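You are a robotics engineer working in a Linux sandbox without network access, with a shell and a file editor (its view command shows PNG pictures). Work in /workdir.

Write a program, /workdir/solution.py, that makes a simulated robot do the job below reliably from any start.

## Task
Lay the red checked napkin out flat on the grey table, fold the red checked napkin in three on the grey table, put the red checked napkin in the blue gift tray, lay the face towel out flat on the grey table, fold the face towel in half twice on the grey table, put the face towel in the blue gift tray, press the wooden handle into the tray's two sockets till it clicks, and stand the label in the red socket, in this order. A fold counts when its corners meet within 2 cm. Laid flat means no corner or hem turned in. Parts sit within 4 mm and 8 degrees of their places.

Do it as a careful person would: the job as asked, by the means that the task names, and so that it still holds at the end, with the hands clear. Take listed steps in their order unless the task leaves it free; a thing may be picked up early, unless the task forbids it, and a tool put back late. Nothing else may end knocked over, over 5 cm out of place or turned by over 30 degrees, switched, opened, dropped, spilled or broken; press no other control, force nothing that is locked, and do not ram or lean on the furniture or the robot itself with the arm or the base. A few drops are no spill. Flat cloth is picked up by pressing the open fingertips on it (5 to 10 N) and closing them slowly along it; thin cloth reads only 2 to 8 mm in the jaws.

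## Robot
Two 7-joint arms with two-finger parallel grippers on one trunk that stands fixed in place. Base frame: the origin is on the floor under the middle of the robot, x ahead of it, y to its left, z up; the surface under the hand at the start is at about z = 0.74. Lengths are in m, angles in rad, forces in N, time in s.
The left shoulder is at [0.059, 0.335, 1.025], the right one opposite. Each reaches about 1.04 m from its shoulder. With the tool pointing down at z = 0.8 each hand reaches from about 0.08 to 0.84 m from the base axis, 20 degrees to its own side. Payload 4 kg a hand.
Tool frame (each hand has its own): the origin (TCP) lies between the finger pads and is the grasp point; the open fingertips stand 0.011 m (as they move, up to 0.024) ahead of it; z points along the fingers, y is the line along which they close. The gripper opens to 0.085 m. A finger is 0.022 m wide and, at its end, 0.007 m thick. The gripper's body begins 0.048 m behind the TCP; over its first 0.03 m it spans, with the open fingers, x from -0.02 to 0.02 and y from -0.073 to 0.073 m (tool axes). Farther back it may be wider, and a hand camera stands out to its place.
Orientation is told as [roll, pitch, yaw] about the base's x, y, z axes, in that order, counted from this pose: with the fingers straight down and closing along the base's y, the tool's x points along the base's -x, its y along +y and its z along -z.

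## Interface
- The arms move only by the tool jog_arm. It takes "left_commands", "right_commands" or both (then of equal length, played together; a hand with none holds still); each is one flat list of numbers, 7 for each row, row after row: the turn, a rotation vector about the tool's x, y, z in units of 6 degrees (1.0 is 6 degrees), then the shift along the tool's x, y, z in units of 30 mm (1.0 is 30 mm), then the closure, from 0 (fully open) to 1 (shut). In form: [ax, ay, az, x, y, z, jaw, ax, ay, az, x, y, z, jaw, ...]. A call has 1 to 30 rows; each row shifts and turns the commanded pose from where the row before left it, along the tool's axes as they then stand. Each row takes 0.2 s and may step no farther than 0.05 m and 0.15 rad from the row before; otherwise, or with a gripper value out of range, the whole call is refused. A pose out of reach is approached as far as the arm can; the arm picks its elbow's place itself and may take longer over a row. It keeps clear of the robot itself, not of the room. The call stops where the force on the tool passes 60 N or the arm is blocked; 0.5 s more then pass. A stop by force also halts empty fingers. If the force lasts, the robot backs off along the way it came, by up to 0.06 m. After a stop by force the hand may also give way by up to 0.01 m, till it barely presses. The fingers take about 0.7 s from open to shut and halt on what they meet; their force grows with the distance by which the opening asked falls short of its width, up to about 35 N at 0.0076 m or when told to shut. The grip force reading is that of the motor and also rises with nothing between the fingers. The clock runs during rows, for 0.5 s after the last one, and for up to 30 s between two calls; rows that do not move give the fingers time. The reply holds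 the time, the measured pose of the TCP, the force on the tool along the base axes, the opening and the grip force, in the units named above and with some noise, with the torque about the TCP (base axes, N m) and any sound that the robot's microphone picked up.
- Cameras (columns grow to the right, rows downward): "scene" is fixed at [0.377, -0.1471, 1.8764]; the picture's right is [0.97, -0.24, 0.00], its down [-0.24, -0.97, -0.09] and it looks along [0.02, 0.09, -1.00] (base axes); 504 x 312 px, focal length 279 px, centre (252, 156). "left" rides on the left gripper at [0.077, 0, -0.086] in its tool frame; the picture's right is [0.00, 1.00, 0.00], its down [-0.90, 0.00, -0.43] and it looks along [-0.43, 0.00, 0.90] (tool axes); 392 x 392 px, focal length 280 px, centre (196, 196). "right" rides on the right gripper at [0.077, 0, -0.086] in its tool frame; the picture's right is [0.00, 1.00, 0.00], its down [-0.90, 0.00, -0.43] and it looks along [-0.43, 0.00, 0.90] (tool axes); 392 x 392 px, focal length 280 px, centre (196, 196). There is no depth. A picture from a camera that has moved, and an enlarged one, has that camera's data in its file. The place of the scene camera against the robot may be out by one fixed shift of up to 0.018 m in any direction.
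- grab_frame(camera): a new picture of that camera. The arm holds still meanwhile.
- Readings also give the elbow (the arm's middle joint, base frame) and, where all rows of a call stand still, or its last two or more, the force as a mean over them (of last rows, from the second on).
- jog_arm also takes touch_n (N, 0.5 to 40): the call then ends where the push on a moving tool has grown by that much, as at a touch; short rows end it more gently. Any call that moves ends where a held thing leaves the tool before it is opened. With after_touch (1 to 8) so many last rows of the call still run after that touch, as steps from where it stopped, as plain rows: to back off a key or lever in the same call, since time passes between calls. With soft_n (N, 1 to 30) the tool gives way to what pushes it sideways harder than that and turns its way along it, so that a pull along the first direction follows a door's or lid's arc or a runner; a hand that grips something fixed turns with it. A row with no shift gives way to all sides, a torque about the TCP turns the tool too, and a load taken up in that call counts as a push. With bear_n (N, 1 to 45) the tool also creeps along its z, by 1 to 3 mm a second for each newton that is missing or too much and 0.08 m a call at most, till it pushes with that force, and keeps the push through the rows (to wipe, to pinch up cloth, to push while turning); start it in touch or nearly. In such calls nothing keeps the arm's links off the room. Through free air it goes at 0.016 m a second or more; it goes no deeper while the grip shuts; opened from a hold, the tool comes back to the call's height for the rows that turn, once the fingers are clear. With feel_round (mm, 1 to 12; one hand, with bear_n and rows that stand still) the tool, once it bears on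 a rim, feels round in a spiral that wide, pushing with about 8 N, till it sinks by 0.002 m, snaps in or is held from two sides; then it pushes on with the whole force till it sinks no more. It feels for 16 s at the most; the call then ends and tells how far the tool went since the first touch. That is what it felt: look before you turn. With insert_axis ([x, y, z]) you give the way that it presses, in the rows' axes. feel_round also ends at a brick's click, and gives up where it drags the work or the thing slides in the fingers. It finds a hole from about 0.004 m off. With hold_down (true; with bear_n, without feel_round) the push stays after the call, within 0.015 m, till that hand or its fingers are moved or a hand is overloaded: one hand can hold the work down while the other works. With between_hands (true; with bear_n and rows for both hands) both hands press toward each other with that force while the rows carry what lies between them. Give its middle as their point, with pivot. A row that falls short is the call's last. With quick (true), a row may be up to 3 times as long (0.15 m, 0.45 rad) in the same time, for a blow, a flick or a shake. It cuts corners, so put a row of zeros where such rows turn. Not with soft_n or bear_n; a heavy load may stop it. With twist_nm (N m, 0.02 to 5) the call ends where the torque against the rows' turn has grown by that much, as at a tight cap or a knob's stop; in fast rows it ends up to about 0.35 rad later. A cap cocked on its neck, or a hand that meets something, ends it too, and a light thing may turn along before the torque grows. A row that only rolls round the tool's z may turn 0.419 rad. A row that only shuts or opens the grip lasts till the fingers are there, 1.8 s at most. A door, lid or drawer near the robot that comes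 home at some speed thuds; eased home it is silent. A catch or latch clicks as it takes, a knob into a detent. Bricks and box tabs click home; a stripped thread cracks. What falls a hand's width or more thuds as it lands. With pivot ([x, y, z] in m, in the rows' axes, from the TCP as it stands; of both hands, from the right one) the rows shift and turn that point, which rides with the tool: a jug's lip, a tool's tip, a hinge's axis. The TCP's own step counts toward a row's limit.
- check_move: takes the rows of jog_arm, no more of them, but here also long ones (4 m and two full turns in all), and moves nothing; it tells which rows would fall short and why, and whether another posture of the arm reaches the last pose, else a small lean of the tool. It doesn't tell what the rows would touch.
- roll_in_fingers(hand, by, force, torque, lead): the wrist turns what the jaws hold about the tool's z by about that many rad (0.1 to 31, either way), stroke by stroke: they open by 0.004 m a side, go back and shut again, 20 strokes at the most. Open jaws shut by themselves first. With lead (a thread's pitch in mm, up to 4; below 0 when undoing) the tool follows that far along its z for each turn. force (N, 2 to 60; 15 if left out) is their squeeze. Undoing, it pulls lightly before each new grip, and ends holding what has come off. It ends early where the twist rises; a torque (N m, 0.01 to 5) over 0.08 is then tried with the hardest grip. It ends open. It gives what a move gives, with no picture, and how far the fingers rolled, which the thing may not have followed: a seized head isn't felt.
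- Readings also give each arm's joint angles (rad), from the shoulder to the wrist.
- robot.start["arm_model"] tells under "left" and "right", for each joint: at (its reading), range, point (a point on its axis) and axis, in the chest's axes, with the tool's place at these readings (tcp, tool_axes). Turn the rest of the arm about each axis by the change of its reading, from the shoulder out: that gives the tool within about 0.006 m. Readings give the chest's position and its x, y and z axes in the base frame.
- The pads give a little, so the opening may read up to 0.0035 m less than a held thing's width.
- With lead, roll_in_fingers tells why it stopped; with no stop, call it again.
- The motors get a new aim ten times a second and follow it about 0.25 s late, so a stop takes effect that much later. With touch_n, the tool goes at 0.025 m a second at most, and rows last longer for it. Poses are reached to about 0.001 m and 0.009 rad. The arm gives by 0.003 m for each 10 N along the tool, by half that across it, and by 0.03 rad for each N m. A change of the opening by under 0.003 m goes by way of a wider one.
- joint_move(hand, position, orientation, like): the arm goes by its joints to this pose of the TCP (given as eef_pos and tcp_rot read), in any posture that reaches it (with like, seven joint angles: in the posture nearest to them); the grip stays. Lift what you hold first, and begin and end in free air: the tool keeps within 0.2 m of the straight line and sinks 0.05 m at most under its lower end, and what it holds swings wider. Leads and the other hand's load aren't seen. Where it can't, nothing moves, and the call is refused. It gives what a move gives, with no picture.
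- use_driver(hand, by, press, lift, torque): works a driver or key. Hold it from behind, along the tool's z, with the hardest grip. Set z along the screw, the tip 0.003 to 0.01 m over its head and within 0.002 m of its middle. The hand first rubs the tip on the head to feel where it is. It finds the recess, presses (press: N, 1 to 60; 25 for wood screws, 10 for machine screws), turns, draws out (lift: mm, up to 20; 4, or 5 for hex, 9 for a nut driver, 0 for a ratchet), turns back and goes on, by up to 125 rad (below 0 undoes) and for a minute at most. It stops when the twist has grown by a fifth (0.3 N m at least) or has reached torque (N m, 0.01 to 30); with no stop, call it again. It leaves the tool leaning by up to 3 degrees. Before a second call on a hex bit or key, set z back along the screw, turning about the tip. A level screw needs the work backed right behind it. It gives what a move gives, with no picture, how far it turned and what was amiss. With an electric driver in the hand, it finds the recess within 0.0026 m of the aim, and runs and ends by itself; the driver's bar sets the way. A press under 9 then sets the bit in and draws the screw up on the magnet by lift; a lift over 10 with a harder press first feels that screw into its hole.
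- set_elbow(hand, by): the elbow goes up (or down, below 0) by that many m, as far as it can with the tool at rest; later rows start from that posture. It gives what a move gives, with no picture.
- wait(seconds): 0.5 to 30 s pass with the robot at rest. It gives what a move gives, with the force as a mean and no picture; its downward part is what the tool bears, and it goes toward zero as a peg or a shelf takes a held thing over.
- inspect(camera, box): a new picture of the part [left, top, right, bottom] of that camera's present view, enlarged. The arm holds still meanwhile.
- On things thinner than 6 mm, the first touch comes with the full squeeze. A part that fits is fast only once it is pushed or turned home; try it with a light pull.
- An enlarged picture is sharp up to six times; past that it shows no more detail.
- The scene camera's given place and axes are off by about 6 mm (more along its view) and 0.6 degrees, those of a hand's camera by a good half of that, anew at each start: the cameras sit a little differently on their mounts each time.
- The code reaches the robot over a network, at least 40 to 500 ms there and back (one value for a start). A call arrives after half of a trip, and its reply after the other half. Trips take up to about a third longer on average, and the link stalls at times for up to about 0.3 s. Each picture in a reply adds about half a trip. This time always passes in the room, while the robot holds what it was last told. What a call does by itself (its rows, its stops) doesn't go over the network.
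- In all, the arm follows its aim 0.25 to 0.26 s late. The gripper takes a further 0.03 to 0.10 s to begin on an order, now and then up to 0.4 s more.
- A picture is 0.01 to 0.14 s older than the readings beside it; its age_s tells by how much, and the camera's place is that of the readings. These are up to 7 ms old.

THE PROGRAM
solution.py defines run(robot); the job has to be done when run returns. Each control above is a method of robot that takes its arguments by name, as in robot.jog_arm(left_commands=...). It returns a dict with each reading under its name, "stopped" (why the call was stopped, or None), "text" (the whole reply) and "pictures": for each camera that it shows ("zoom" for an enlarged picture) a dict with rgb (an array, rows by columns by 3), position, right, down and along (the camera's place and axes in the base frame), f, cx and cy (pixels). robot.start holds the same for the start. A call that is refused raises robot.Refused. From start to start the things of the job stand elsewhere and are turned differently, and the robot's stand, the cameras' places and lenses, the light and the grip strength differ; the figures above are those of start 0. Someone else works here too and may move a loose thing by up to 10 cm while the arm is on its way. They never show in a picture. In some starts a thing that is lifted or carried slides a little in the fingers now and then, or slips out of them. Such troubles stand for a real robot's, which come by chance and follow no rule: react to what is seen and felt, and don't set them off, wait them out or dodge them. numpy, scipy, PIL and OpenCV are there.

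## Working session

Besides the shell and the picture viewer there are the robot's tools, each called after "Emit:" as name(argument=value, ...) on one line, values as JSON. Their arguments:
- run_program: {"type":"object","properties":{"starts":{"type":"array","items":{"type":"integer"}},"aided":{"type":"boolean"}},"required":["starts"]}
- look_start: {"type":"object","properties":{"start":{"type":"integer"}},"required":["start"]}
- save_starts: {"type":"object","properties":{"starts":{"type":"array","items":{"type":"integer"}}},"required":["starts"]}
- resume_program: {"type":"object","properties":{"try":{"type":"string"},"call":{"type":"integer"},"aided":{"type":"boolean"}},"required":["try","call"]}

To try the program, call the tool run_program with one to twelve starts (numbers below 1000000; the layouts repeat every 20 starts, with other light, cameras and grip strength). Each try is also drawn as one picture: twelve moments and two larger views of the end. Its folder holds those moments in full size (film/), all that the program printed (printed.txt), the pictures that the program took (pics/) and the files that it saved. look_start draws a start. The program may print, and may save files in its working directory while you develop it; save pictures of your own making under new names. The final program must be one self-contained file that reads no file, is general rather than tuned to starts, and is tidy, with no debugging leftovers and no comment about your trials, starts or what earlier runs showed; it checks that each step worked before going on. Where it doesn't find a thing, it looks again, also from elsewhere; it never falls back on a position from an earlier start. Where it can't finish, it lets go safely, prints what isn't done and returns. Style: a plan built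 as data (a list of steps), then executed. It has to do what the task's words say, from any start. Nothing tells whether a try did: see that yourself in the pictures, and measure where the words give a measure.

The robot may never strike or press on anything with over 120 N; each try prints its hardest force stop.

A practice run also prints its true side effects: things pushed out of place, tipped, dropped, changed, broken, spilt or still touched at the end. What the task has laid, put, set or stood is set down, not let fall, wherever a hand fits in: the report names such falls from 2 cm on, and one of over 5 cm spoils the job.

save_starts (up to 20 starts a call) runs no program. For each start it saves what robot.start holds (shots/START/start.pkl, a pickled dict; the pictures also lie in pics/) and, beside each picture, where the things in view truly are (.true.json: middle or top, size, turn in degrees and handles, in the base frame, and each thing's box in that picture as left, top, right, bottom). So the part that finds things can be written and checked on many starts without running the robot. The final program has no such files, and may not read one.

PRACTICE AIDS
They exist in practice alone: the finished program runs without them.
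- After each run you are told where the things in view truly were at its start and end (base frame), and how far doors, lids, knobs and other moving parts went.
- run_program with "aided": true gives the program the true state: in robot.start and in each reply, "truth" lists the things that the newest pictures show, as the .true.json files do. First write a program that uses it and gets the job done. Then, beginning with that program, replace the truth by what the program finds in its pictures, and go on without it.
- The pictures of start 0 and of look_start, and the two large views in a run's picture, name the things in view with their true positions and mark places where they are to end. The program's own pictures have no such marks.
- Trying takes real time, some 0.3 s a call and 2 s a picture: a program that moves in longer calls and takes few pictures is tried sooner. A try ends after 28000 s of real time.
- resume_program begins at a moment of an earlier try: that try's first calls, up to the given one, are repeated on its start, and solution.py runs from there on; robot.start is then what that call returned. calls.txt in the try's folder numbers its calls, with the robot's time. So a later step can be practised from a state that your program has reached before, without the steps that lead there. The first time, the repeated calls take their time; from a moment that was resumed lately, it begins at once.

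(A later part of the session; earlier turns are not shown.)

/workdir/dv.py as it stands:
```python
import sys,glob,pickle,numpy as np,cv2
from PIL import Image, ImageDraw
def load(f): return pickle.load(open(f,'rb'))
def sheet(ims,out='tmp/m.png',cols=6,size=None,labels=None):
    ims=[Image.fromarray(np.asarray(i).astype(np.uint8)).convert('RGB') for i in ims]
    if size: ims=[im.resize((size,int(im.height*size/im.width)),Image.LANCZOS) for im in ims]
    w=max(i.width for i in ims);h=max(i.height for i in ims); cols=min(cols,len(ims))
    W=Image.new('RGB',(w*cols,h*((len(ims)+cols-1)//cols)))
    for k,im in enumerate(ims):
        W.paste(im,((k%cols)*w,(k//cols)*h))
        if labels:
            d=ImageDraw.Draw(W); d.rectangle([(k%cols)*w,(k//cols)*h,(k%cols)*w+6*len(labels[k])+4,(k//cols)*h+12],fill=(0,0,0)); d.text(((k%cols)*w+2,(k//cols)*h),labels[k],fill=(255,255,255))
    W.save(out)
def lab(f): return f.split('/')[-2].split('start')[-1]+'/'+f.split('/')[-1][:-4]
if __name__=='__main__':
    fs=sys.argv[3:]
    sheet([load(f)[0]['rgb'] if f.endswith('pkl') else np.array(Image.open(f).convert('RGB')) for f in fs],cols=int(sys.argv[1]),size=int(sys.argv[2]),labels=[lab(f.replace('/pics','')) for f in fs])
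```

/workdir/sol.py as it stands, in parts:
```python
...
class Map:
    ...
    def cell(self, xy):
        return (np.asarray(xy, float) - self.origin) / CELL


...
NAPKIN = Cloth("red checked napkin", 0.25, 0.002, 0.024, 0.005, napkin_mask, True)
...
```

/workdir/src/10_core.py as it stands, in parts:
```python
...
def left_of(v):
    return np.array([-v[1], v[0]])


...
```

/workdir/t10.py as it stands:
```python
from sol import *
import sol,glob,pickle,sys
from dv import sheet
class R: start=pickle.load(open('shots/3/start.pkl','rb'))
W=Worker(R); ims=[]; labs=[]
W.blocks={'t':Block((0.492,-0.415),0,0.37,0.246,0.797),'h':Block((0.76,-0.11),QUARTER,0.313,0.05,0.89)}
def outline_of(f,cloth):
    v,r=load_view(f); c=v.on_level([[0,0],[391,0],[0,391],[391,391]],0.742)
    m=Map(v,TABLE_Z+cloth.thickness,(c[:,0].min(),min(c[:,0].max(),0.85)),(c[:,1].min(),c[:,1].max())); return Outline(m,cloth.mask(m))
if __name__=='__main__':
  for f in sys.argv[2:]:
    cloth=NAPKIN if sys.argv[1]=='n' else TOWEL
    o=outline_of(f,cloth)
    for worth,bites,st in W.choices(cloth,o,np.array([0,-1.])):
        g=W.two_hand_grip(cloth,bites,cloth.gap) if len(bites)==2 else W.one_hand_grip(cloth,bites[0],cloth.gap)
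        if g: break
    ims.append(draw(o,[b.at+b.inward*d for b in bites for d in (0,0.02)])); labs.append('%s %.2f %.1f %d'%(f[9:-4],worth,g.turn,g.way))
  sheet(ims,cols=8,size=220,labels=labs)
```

View /workdir/tmp/m.png

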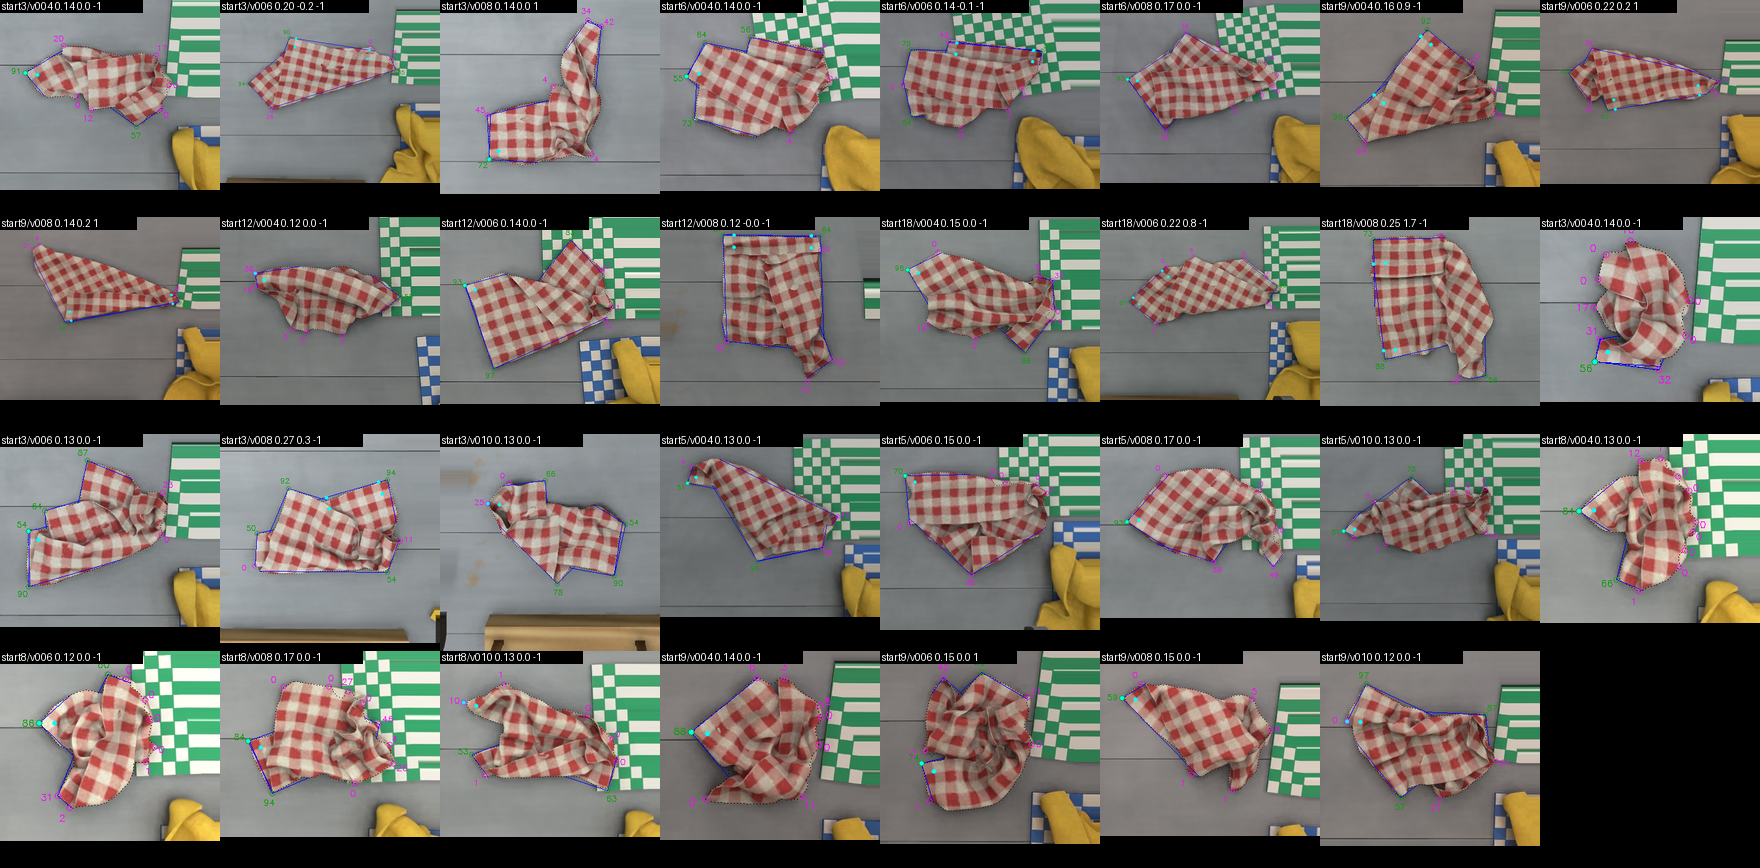

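```bash
cd /workdir && cat > t11.py <<'EOF'
from t10 import *
def fits(self,start,way,length,inward):
    along, across = np.meshgrid(np.arange(0.004, length - 0.003, 0.001), np.arange(0.003, 0.024, 0.001))
    cells = self.map.cell(start + along[..., None] * way + across[..., None] * inward)
    out=[]
    for ch in (self.map.red,self.map.light):
      for sg in (0.5,1.2):
        red = ndimage.gaussian_filter(ndimage.map_coordinates(ch, np.moveaxis(cells, -1, 0), order=1), sg)
        slope = np.gradient(red, axis=1) + 1j * np.gradient(red, axis=0)
        q=(np.abs(slope) ** 2 * np.exp(4j * np.angle(slope))).sum() / ((np.abs(slope) ** 2).sum() + 1e-9)
        out.append('%.2f/%3d'%(abs(q),np.degrees(np.angle(q))/4))
    return ' '.join(out)
for f in ('013_start6/v016','009_start12/v006','009_start3/v006','013_start3/v006'):
    o=outline_of(f'runs/{f}.pkl',NAPKIN); print(f)
    for c in o.corners:
        if c.squareness>0.5:
            for k in (0,1): print(' ',np.round(c.at,2),'%.2f %.3f'%(c.squareness,c.lengths[k]),fits(o,c.at,c.ways[k],min(0.045,c.lengths[k]),left_of(c.ways[k])*(1,-1)[k]),'|',fits(o,c.at,c.ways[k],c.lengths[k],left_of(c.ways[k])*(1,-1)[k])[:17])
EOF
python3 t11.py
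```

```text
013_start6/v016
  [ 0.4  -0.26] 0.92 0.075 0.51/  7 0.46/  8 0.48/  5 0.44/  5 | 0.52/  7 0.47/  7
  [ 0.4  -0.26] 0.92 0.259 0.58/  3 0.51/  3 0.58/  4 0.54/  5 | 0.39/  3 0.30/  3
  [ 0.62 -0.27] 0.94 0.262 0.39/  6 0.34/  9 0.43/  3 0.33/  6 | 0.34/ -2 0.24/ -2
  [ 0.62 -0.27] 0.94 0.109 0.33/-12 0.32/-12 0.40/ -9 0.37/ -8 | 0.34/ -4 0.30/ -6
  [ 0.61 -0.  ] 0.90 0.213 0.40/  6 0.28/  6 0.43/  4 0.28/  3 | 0.44/  0 0.34/  0
  [ 0.61 -0.  ] 0.90 0.263 0.55/  0 0.50/  1 0.49/  3 0.47/  5 | 0.33/ -6 0.24/ -5
  [ 0.4 -0. ] 0.88 0.260 0.52/  1 0.46/  1 0.44/  1 0.40/  1 | 0.43/  0 0.35/  0
  [ 0.4 -0. ] 0.88 0.212 0.54/ -4 0.46/ -3 0.48/ -5 0.41/ -3 | 0.47/ -3 0.39/ -3
009_start12/v006
  [ 0.43 -0.09] 0.94 0.150 0.52/ -2 0.47/ -2 0.44/ -2 0.41/ -1 | 0.45/ -5 0.37/ -5
  [ 0.43 -0.09] 0.94 0.075 0.50/ -1 0.41/  0 0.48/ -1 0.41/  0 | 0.52/ -1 0.44/  0
  [ 0.58 -0.04] 0.97 0.213 0.33/ -4 0.27/ -3 0.29/ -7 0.26/ -8 | 0.36/  0 0.27/  0
  [ 0.58 -0.04] 0.97 0.150 0.42/  0 0.35/  0 0.33/  2 0.28/  0 | 0.43/  0 0.34/  0
  [0.36 0.09] 0.84 0.090 0.58/ -7 0.51/ -6 0.57/ -7 0.51/ -6 | 0.51/ -6 0.44/ -5
  [0.36 0.09] 0.84 0.080 0.67/ -3 0.61/ -2 0.65/ -3 0.60/ -3 | 0.56/  0 0.49/  0
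009_start3/v006
  [ 0.38 -0.1 ] 0.91 0.037 0.47/  2 0.43/  1 0.47/  0 0.44/  0 | 0.47/  2 0.43/  1
  [ 0.38 -0.1 ] 0.91 0.202 0.59/  0 0.53/  0 0.58/  0 0.51/  0 | 0.45/  0 0.39/  0
  [ 0.48 -0.19] 0.95 0.084 0.49/  0 0.46/  1 0.50/  2 0.46/  3 | 0.28/  2 0.27/  1
  [ 0.48 -0.19] 0.95 0.114 0.51/ -4 0.48/ -5 0.54/ -5 0.49/ -5 | 0.17/ -5 0.14/ -5
  [0.45 0.15] 0.65 0.029 0.34/-41 0.29/-43 0.41/-39 0.31/-39 | 0.34/-41 0.29/-43
  [0.45 0.15] 0.65 0.305 0.37/ 37 0.32/ 40 0.39/ 37 0.33/ 38 | 0.22/ 23 0.18/ 22
013_start3/v006
  [ 0.44 -0.05] 0.64 0.027 0.62/  3 0.55/  4 0.62/  4 0.55/  4 | 0.62/  3 0.55/  4
  [ 0.44 -0.05] 0.64 0.058 0.63/  2 0.58/  3 0.61/  2 0.56/  2 | 0.52/  2 0.45/  3
  [ 0.47 -0.07] 0.54 0.084 0.46/-13 0.57/-12 0.43/-20 0.44/-17 | 0.30/ -9 0.27/-11
  [ 0.47 -0.07] 0.54 0.030 0.55/ 14 0.52/ 15 0.41/ 31 0.50/ 33 | 0.55/ 14 0.52/ 15
  [ 0.56 -0.07] 0.90 0.147 0.22/ -4 0.15/ -2 0.16/ -5 0.10/  1 | 0.29/  4 0.23/  7
  [ 0.56 -0.07] 0.90 0.086 0.23/ 16 0.12/ 24 0.26/ 14 0.17/ 18 | 0.29/ 16 0.19/ 19
  [0.37 0.02] 0.88 0.067 0.67/  0 0.61/  0 0.67/ -1 0.62/ -1 | 0.57/  0 0.54/  0
  [0.37 0.02] 0.88 0.074 0.64/ -1 0.59/ -1 0.65/ -1 0.60/ -1 | 0.51/  4 0.47/  3
```

```bash
cd /workdir && ls && wc -l src/* body.py && cat src/10_core.py src/20_view.py
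```

```text
__pycache__
body.py
build.sh
calib.pkl
dv.py
lib0.py
mock.py
mont.py
pics
runs
shots
sol.py
solution.py
src
start0
summ.py
t1.py
t10.py
t11.py
t2.py
t3.py
t4.py
t5.py
t6.py
t7.py
t8.py
t9.py
tmp
  180 src/10_core.py
   84 src/20_view.py
   68 src/25_calibrate.py
  130 src/30_outline.py
   40 src/40_room.py
  273 src/50_cloth.py
   59 src/90_dev.py
   34 body.py
  868 total
import copy
import itertools
from collections import namedtuple

import cv2
import numpy as np
from scipy import ndimage, optimize
from scipy.spatial.transform import Rotation

HANDS = ("left", "right")
SIDE = {"left": 1.0, "right": -1.0}
TOOL_DOWN = np.diag([-1.0, 1.0, -1.0])
FULL_OPENING = 0.0853
QUARTER = np.pi / 2
GIVE = np.array([0.00015, 0.00015, 0.0003])   # m the arm yields for each newton


class StepFailed(Exception):
    """A step of the plan could not be brought to its end."""


# ------------------------------------------------------------------ geometry

def unit(v):
    v = np.asarray(v, float)
    return v / max(np.linalg.norm(v), 1e-12)


def heading(angle):
    return np.array([np.cos(angle), np.sin(angle)])


def bearing(v):
    return float(np.arctan2(v[1], v[0]))


def left_of(v):
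    return np.array([-v[1], v[0]])


def nearest_turn(angle, to, period=2 * np.pi):
    """The angle plus the multiple of the period that lies nearest to `to`."""
    return to + (angle - to + period / 2) % period - period / 2


def pose(xy, z, yaw=0.0, pitch=0.0, roll=0.0):
    """A tool pose: position, then yaw (not wrapped, it tells the wrist's winding), pitch and roll."""
    return np.array([xy[0], xy[1], z, yaw, pitch, roll], float)


def axes_of(p):
    return Rotation.from_euler("xyz", [p[5], p[4], p[3]]).as_matrix() @ TOOL_DOWN


def shifted(p, dx=0.0, dy=0.0, dz=0.0):
    return p + np.array([dx, dy, dz, 0, 0, 0])


def tip_reach(opening):
    """How far the fingertips stand ahead of the TCP at this opening."""
    return 0.024 - 0.013 * (opening / FULL_OPENING) ** 2.3


# -------------------------------------------------------------------- motion

class Reach:
    """What one arm can reach, judged by where its wrist would be."""

    def __init__(self, start, hand):
        model = start["arm_model"][hand]
        points = np.array(model["point"] + [model["tcp"]]) @ np.array(start["chest axes"]) + start["chest position"]
        self.side = SIDE[hand]
        self.shoulder = points[1]
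        self.upper, self.fore, self.hand = np.linalg.norm(np.diff(points[[1, 3, 5, 7]], axis=0), axis=1)

    def to_wrist(self, p):
        return p[:3] - self.hand * axes_of(p)[:, 2] - self.shoulder

    def shortfall(self, p):
        """Above zero where the elbow or the wrist would come too near the end of its range."""
        line = self.to_wrist(p)
        span = np.linalg.norm(line)
        dip = np.arccos(np.clip((span ** 2 + self.fore ** 2 - self.upper ** 2) / (2 * span * self.fore), -1, 1))
        slope = np.arcsin(line[2] / span) - dip
        forearm = np.r_[np.cos(slope) * unit(line[:2]), np.sin(slope)]
        bend = np.arccos(np.clip(forearm @ axes_of(p)[:, 2], -1, 1))
        return max(span - (self.upper + self.fore - 0.02), 0.29 - span, 0.3 * (bend - 1.9))

    def can_wind(self, p):
        return 0.1 < self.side * (p[3] - bearing(self.to_wrist(p))) < 5.7

    def leaned(self, p):
        """The pose, with the tool leaned as far as it takes to bring it within reach."""
        p = p.copy()
        for _ in range(12):
            short = self.shortfall(p)
            if short <= 1e-4:
                break
            slope = np.array([self.shortfall(p + 1e-3 * np.eye(6)[k]) - short for k in (4, 5)]) / 1e-3
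            p[4:] -= unit(slope) * min(0.1, short / max(np.linalg.norm(slope), 1e-6))
        return p


class Arms:
    """Both arms, moved through way points given in the base frame."""

    def __init__(self, robot):
        self.robot = robot
        self.reading = robot.start
        self.aim = {h: np.zeros(6) for h in HANDS}
        self.aim = {h: self.measured(h) for h in HANDS}
        self.gap = {h: FULL_OPENING for h in HANDS}
        self.reach = {h: Reach(robot.start, h) for h in HANDS}

    def measured(self, hand):
        roll, pitch, yaw = self.reading[hand + "_tcp_rot"]
        return np.r_[self.reading[hand + "_eef_pos"], nearest_turn(yaw, self.aim[hand][3]), pitch, roll]

    def opening(self, hand):
        return self.reading[hand + "_opening"]

    def force(self, hand):
        return np.array(self.reading[hand + "_ft_force"])

    def note(self, reply):
        if "left_eef_pos" in reply:
            self.reading = reply
        return reply

    def play(self, tracks, gaps=None, **options):
        """Runs one row for each pose of the tracks; gaps holds each hand's opening, or one for each row."""
        count = len(next(iter(tracks.values())))
        rows = {}
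        for hand, track in tracks.items():
            widths = np.broadcast_to((gaps or {}).get(hand, self.gap[hand]), count)
            before, rows[hand] = self.aim[hand], []
            for p, width in zip(track, widths):
                axes = axes_of(before)
                turn = Rotation.from_matrix(axes.T @ axes_of(p)).as_rotvec() / np.radians(6)
                shift = axes.T @ (p[:3] - before[:3]) / 0.03
                rows[hand].append([*turn, *shift, np.clip(1 - width / FULL_OPENING, 0, 1)])
                before = p
        for first in range(0, count, 30):
            last = min(first + 30, count) - 1
            commands = {h + "_commands": [float(v) for row in rows[h][first:last + 1] for v in row] for h in rows}
            reply = self.note(self.robot.jog_arm(**commands, **options))
            for hand, track in tracks.items():
                self.aim[hand] = np.array(track[last])
                self.gap[hand] = FULL_OPENING * (1 - rows[hand][last][6])
            if reply["stopped"] or "bear_n" in options or "out of reach" in reply["text"]:
                for hand in tracks:
                    self.aim[hand] = shifted(self.measured(hand), *(-GIVE * self.force(hand)))
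            if reply["stopped"] or "out of reach" in reply["text"]:
                if 'as much as was asked' not in str(reply["stopped"]): log('STOP', str(reply["stopped"])[:70], [l[:260] for l in reply["text"].split("\n") if "out of reach" in l], {h: np.round(self.aim[h], 3).tolist() for h in tracks})
                break
        return reply

    def move(self, paths, gaps=None, speed=0.22, spin=0.7, **options):
        """Moves the hands together through their way points, leaning them where reach asks for it."""
        def durations(points):
            legs = [np.maximum(np.linalg.norm(np.diff(p[:, :3], axis=0), axis=1) / speed,
                               np.linalg.norm(np.diff(p[:, 3:], axis=0), axis=1) / spin) for p in points.values()]
            return np.r_[0, np.cumsum(np.maximum(np.max(legs, axis=0), 1e-6))]

        def sampled(points, marks, times):
            return {h: np.column_stack([np.interp(times, marks, column) for column in p.T]) for h, p in points.items()}

        points = {h: np.vstack([self.aim[h], np.atleast_2d(p)]) for h, p in paths.items()}
        marks = durations(points)
        points = sampled(points, marks, np.union1d(marks, np.arange(0, marks[-1], 0.04 / speed)))
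        points = {h: np.array([p[0]] + [self.reach[h].leaned(q) for q in p[1:]]) for h, p in points.items()}
        marks = durations(points)
        weights = np.ones(int(np.ceil(marks[-1] / 0.2 + 0.35)))
        if len(weights) > 2:
            weights = np.r_[weights[1:], 0.65, 0.25]
        return self.play(sampled(points, marks, np.cumsum(weights) / weights.sum() * marks[-1]), gaps, **options)

    def hold(self, gaps, rows=1, **options):
        """Rows that stand still and only work the fingers."""
        return self.play({h: [self.aim[h]] * rows for h in gaps}, gaps, **options)


# -------------------------------------------------------------------- vision

TABLE_Z = 0.74
TABLE_X, TABLE_Y = (0.28, 0.93), (-0.74, 0.54)
CELL = 0.001                                  # m for each cell of a map


class View:
    """A picture with its camera, and each pixel's colour told against the table's grey."""

    def __init__(self, picture):
        self.rgb = np.asarray(picture["rgb"], np.float32)
        self.eye = np.array(picture["position"], float)
        self.axes = Rotation.from_matrix(np.column_stack([picture[k] for k in ("right", "down", "along")])).as_matrix()
        self.f = picture["f"]
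        self.centre = np.array([picture["cx"], picture["cy"]]) - 0.5
        self.free = np.ones(self.rgb.shape[:2], np.uint8)

    def remounted(self, error):
        view = copy.copy(self)
        view.eye = self.eye + self.axes @ error[:3]
        view.axes = self.axes @ Rotation.from_rotvec(error[3:]).as_matrix()
        return view

    def blank_fingers(self, tool, opening):
        """Marks the pixels that the camera's own gripper covers."""
        for side in (1, -1):
            points = [(x, side * y, z) for x, z, ys in ((0.013, tip_reach(opening) + 0.001, (-0.002, 0.010)),
                                                        (-0.013, tip_reach(opening) + 0.001, (-0.002, 0.010)),
                                                        (0.016, -0.035, (-0.006, 0.035)), (0.022, -0.07, (-0.06, 0.05)),
                                                        (-0.022, -0.07, (-0.06, 0.05)))
                      for y in opening / 2 + np.array(ys)]
            pixels = self.project(tool[:3] + np.array(points) @ axes_of(tool).T)
            cv2.fillConvexPoly(self.free, cv2.convexHull(np.clip(pixels, -5000, 5000).astype(np.int32)), 0)

    def project(self, points):
        local = (np.asarray(points, float) - self.eye) @ self.axes
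        return self.centre + self.f * local[..., :2] / np.maximum(local[..., 2:], 1e-6)

    def ray(self, pixels):
        flat = (np.asarray(pixels, float) - self.centre) / self.f
        return np.concatenate([flat, np.ones(flat.shape[:-1] + (1,))], -1) @ self.axes.T

    def on_level(self, pixels, z):
        ray = self.ray(pixels)
        return (self.eye + ray * (z - self.eye[2]) / ray[..., 2:])[..., :2]


class Map:
    """A view laid out on a level plane: rows run along the base's x, columns along its y."""

    def __init__(self, view, z, xs=TABLE_X, ys=TABLE_Y):
        self.view, self.z = view, z
        self.origin = np.array([xs[0], ys[0]])
        x, y = np.meshgrid(np.arange(xs[0], xs[1], CELL), np.arange(ys[0], ys[1], CELL), indexing="ij")
        pixels = view.project(np.stack([x, y, np.full_like(x, z)], -1)).astype(np.float32)
        self.seen = cv2.remap(view.free, pixels[..., 0], pixels[..., 1], cv2.INTER_NEAREST) > 0
        self.rgb = cv2.remap(view.rgb, pixels[..., 0], pixels[..., 1], cv2.INTER_LINEAR, borderMode=cv2.BORDER_REPLICATE)
        logs = np.log(cv2.GaussianBlur(self.rgb, (0, 0), 0.8) + 4)
        tones = np.stack([logs[..., 0] - logs[..., 1], logs[..., 1] - logs[..., 2], logs[..., 1]], -1)
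        on_table = self.seen & (x > TABLE_X[0]) & (x < TABLE_X[1]) & (y > TABLE_Y[0]) & (y < TABLE_Y[1])
        grey = commonest(tones[on_table & (logs[..., 1] > 4.2) & (np.abs(tones[..., :2]).max(-1) < 0.25)])
        self.red, self.yellow, self.light = np.moveaxis(tones - grey, -1, 0)

    def place(self, cells):
        return self.origin + CELL * np.asarray(cells, float)

    def cell(self, xy):
        return (np.asarray(xy, float) - self.origin) / CELL


def commonest(tones):
    """The most frequent colour among these, with its median brightness."""
    tones = tones[::7]
    if len(tones) < 20:
        return np.array([0.0, 0.0, 5.0])
    middle = np.median(tones, axis=0)
    for reach in (0.08, 0.05, 0.03, 0.03):
        near = np.linalg.norm(tones[:, :2] - middle[:2], axis=1) < reach
        if near.any():
            middle = np.median(tones[near], axis=0)
    return middle
```

```bash
cd /workdir && cat src/25_calibrate.py src/30_outline.py src/40_room.py
```

```text
# -------------------------------------------------------- camera calibration

def landmarks(view):
    large = cv2.resize(view.rgb, None, fx=2, fy=2, interpolation=cv2.INTER_CUBIC).clip(0, 255).astype(np.uint8)
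    mask = cv2.resize(cv2.erode(view.free, np.ones((13, 13), np.uint8)), large.shape[1::-1], interpolation=cv2.INTER_NEAREST)
    finder = cv2.SIFT_create(900, contrastThreshold=0.02, edgeThreshold=5, enable_precise_upscale=True)
    keys, marks = finder.detectAndCompute(cv2.cvtColor(large, cv2.COLOR_RGB2GRAY), mask)
    if len(keys) < 2:
        return np.zeros((0, 2)), np.zeros((0, 128), np.float32)
    return (np.array([k.pt for k in keys]) - 0.5) / 2, marks


def triangulated(eyes, rays, weights):
    """For each bundle of rays, the point nearest to them all, and how far each ray passes it by."""
    rays = rays / np.linalg.norm(rays, axis=-1, keepdims=True)
    across = np.eye(3) - rays[..., :, None] * rays[..., None, :]
    weighted = across * weights[..., None, None]
    points = np.linalg.solve(weighted.sum(-3) + 1e-9 * np.eye(3), (weighted @ eyes[..., None]).sum(-3))
    return points[..., 0], (across @ (points[..., None, :, :] - eyes[..., None]))[..., 0]


def tracks_through(views, found, slack):
    """Pixels of the landmarks that show in three views or more, NaN where a view lacks them."""
    tracks = []
    for a, (pixels_a, marks_a) in enumerate(found):
        track = np.full((len(pixels_a), len(views), 2), np.nan)
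        track[:, a] = pixels_a
        for b, (pixels_b, marks_b) in enumerate(found):
            if a == b or not len(pixels_a) or not len(pixels_b):
                continue
            rays = views[a].ray(pixels_a)
            low, high = (views[b].project(views[a].eye + rays * (z - views[a].eye[2]) / rays[:, 2:])[:, None]
                         for z in (TABLE_Z, TABLE_Z + 0.07))
            share = np.clip(((pixels_b - low) * (high - low)).sum(-1) / (((high - low) ** 2).sum(-1) + 1e-9), 0, 1)
            unlike = np.sqrt(np.abs((marks_a ** 2).sum(1)[:, None] + (marks_b ** 2).sum(1) - 2 * marks_a @ marks_b.T))
            unlike[np.linalg.norm(pixels_b - low - share[..., None] * (high - low), axis=-1) > slack] = 1e4
            best = unlike.argmin(1)
            rivals = np.where(np.linalg.norm(pixels_b - pixels_b[best, None], axis=-1) > 2, unlike, 1e4).min(1)
            sure = unlike.min(1) < np.minimum(240, 0.75 * rivals)
            track[sure, b] = pixels_b[best[sure]]
        tracks.append(track[np.isfinite(track[..., 0]).sum(1) >= 3])
    return np.concatenate(tracks)


def mount_error(views):
    """How a hand's camera sits on its mount (shift, then turn, in its own axes), or None if the views don't tell."""
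    found = [landmarks(v) for v in views]
    error = np.zeros(6)
    for slack, scales in ((18, (0.006, 0.003, 0.0015, 0.0008)), (2.5, (0.0008, 0.0005, 0.0004, 0.0004))):
        tracks = tracks_through([v.remounted(error) for v in views], found, slack)
        if len(tracks) < 40:
            return None
        seen = np.isfinite(tracks[..., 0]) * 1.0
        weights = seen

        def misses(error):
            moved = [v.remounted(error) for v in views]
            rays = np.stack([v.ray(np.nan_to_num(tracks[:, k])) for k, v in enumerate(moved)], 1)
            return triangulated(np.array([v.eye for v in moved]), rays, weights)[1]

        for scale in np.repeat(scales, 2):
            weights = seen / (1 + (misses(error) ** 2).sum(-1) / scale ** 2) ** 2
            error = optimize.least_squares(lambda e: np.r_[(misses(e) * np.sqrt(weights)[..., None]).ravel(), 0.1 * e],
                                           error, x_scale=0.003, max_nfev=3).x
    log('calib', len(tracks), ((weights > 0.3).sum(1) >= 3).sum(), error * 1000)
    return error if ((weights > 0.3).sum(1) >= 3).sum() >= 30 else None


# ------------------------------------------------------------ cloth outlines

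def disc(radius):
    cells = int(round(radius / CELL))
    return cv2.getStructuringElement(cv2.MORPH_ELLIPSE, (2 * cells + 1, 2 * cells + 1))


def grown(mask, radius):
    return cv2.distanceTransform((~mask).astype(np.uint8), cv2.DIST_L2, 5) * CELL <= radius


def closed(mask, radius):
    return ~grown(~grown(mask, radius), radius)


def opened(mask, radius):
    return grown(~grown(~mask, radius), radius)


def largest(mask, weight=None):
    """The connected patch that holds the most of `weight`."""
    count, labels = cv2.connectedComponents(mask.astype(np.uint8))
    sums = np.bincount(labels[mask if weight is None else mask & weight], minlength=max(count, 2))
    return labels == 1 + np.argmax(sums[1:])


def mat_colours(m):
    green = (m.red < -0.07) & (m.yellow > 0.04)
    blue = (m.red < -0.12) & (m.yellow < -0.15)
    return opened(green & m.seen, 0.002), opened(blue & m.seen, 0.002)


def napkin_mask(m):
    red = opened(m.seen & (m.red > 0.2) & (m.yellow < 0.24) & (m.yellow > -0.1) & (m.light > -1.6), 0.0015)
    body = largest(closed(red, 0.009))
    green, blue = mat_colours(m)
    cream = (m.yellow > 0.03) & (m.yellow < 0.24) & (m.red + m.yellow > 0.075) & (m.red > 0.02)
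    cream &= grown(body, 0.016) & ~grown(green | blue, 0.012) & m.seen
    return ndimage.binary_fill_holes(largest(opened(closed(body | cream, 0.002), 0.0015), body))


def towel_mask(m):
    glare = m.rgb[..., 0] > 240
    core = m.seen & (m.yellow > np.where(glare, 0.45, 0.72)) & (glare | (m.red > 0.05)) & (m.light > -1.6)
    body = largest(opened(core, 0.009))
    rim = grown(body, 0.012) & (m.yellow > 0.42) & (glare | (m.red > 0.05)) & m.seen
    return ndimage.binary_fill_holes(largest(opened(body | rim, 0.0015), body))


class Corner:
    """A point of an outline, with the straight stretches that leave it."""

    def __init__(self, ring, index):
        self.ways, self.runs = [], []
        middles = []
        for step in (1, -1):
            side = np.roll(ring, -index, axis=0)[::step] if step > 0 else np.roll(ring[::-1], index + 1, axis=0)
            run = straight_run(side[:len(ring) // 2])
            near = side[4:max(min(run, 40), 14)]
            way = np.linalg.svd(near - near.mean(0))[2][0]
            self.ways.append(way * np.sign(way @ (near[-1] - side[0])))
            self.runs.append(side[:run + 1].copy())
            middles.append(near.mean(0))
        self.angle = float(np.arccos(np.clip(self.ways[0] @ self.ways[1], -1, 1)))
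        self.inward = unit(left_of(self.ways[0]) - left_of(self.ways[1]) + self.ways[0] + self.ways[1])
        self.at = ring[index]
        along = np.linalg.lstsq(np.column_stack([self.ways[0], -self.ways[1]]), middles[1] - middles[0], rcond=None)[0]
        crossing = middles[0] + along[0] * self.ways[0]
        self.blunt = float(np.linalg.norm(crossing - self.at))
        if self.blunt < 0.006:
            self.at = crossing
        self.lengths = [float(np.linalg.norm(run[-1] - self.at)) for run in self.runs]
        self.squareness = float(np.exp(-((self.angle - QUARTER) / 0.33) ** 2 - (self.blunt / 0.009) ** 2)
                                * min(1.0, min(self.lengths) / 0.04))


def straight_run(points):
    """How many of these points follow the first one in a nearly straight line."""
    best = 10
    for end in range(12, len(points), 2):
        chord = points[end] - points[0]
        off = np.abs((points[:end] - points[0]) @ left_of(unit(chord))).max()
        if off < 0.003 + 0.028 * np.linalg.norm(chord):
            best = end
        elif off > 0.016:
            break
    reach = (points[:best + 1] - points[0]) @ unit(points[max(best - 12, 6)] - points[0])
    bends = np.diff(reach[::3]) < 0.0018
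    late = np.flatnonzero(bends[-5:])
    return best if not len(late) or best < 20 else 3 * (len(bends) - 5 + late[0])


class Outline:
    """The rim of a cloth seen from above: a ring of points one millimetre apart, running anticlockwise."""

    def __init__(self, m, mask):
        self.map, self.mask = m, mask
        self.area = mask.sum() * CELL ** 2
        contour = max(cv2.findContours(mask.astype(np.uint8), cv2.RETR_EXTERNAL, cv2.CHAIN_APPROX_NONE)[0], key=len)
        ring = ndimage.gaussian_filter1d(m.place(contour[:, 0, ::-1]), 1.2, axis=0, mode="wrap")
        if np.sum(ring[:, 0] * np.roll(ring[:, 1], -1) - ring[:, 1] * np.roll(ring[:, 0], -1)) < 0:
            ring = ring[::-1]
        loop = np.vstack([ring, ring[:1]])
        arc = np.r_[0, np.cumsum(np.linalg.norm(np.diff(loop, axis=0), axis=1))]
        self.ring = np.column_stack([np.interp(np.arange(0, arc[-1], 0.001), arc, c) for c in loop.T])
        self.middle = m.place(np.argwhere(mask).mean(0))
        self.whole = not (grown(mask, 0.004) & ~m.seen).any() and not (mask[[0, -1]].any() or mask[:, [0, -1]].any())
        turn = (self.turning(9) + self.turning(20)) / 2
        peaks = np.flatnonzero((turn == ndimage.maximum_filter1d(turn, 31, mode="wrap")) & (turn > 0.6))
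        self.corners = [Corner(self.ring, i) for i in peaks]

    def along_checks(self, start, way, length, inward):
        """From 0 to 1: how well the check pattern beside this stretch of the rim runs along with it."""
        along, across = np.meshgrid(np.arange(0.004, length - 0.003, 0.001), np.arange(0.004, 0.02, 0.001))
        cells = self.map.cell(start + along[..., None] * way + across[..., None] * inward)
        red = ndimage.gaussian_filter(ndimage.map_coordinates(self.map.red, np.moveaxis(cells, -1, 0), order=1), 1.2)
        slope = np.gradient(red, axis=1) + 1j * np.gradient(red, axis=0)
        fit = (np.abs(slope) ** 2 * np.cos(4 * np.angle(slope))).sum() / ((np.abs(slope) ** 2).sum() + 1e-9)
        return float(np.clip((fit - 0.15) / 0.5, 0.05, 1))

    def turning(self, span):
        back, on = self.ring - np.roll(self.ring, span, axis=0), np.roll(self.ring, -span, axis=0) - self.ring
        return np.arctan2(back[:, 0] * on[:, 1] - back[:, 1] * on[:, 0], (back * on).sum(1))

    def rectangle(self):
        """The smallest rectangle round the outline: its corners, anticlockwise."""
        box = cv2.boxPoints(cv2.minAreaRect((self.ring * 1000).astype(np.float32))).astype(float) / 1000
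        return box if left_of(box[1] - box[0]) @ (box[2] - box[1]) > 0 else box[::-1]


# ------------------------------------------------------- things on the table

class Block:
    """An upright box on the table; its length runs along `angle`."""

    def __init__(self, middle, angle, length, width, top):
        self.middle, self.angle = np.array(middle[:2], float), angle
        self.length, self.width, self.top = length, width, top

    def local(self, xy):
        return (np.asarray(xy) - self.middle) @ np.array([heading(self.angle), heading(self.angle + QUARTER)]).T

    def at(self, along, across=0.0):
        return self.middle + along * heading(self.angle) + across * heading(self.angle + QUARTER)

    def distance(self, points):
        beyond = np.c_[np.abs(self.local(points[:, :2])) - [self.length / 2, self.width / 2], points[:, 2] - self.top]
        return np.linalg.norm(np.maximum(beyond, 0), axis=1)


def hand_spheres(p, opening):
    """Balls (middle, radius) that together cover the gripper, its camera and the wrist."""
    balls = [(0, 0, z, 0.046) for z in (-0.11, -0.15, -0.19, -0.23, -0.27)] + [(0.085, 0, -0.1, 0.03), (0.05, 0, -0.11, 0.025)]
    for side in (1, -1):
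        balls += [(0, side * (opening / 2 + 0.002), 0.008, 0.012), (0, side * (opening / 2 + 0.008), -0.015, 0.015),
                  (0, side * (opening / 2 + 0.014), -0.04, 0.02), (0, side * 0.045, -0.068, 0.028)]
    balls = np.array(balls)
    return p[:3] + balls[:, :3] @ axes_of(p).T, balls[:, 3]


def clearance(p, opening, blocks):
    middles, radii = hand_spheres(p, opening)
    return min([(block.distance(middles) - radii).min() for block in blocks], default=1.0)


def hands_apart(p, q, opening):
    (middles_p, radii), (middles_q, _) = hand_spheres(p, opening), hand_spheres(q, opening)
    return (np.linalg.norm(middles_p[:, None] - middles_q, axis=-1) - radii[:, None] - radii).min()
```

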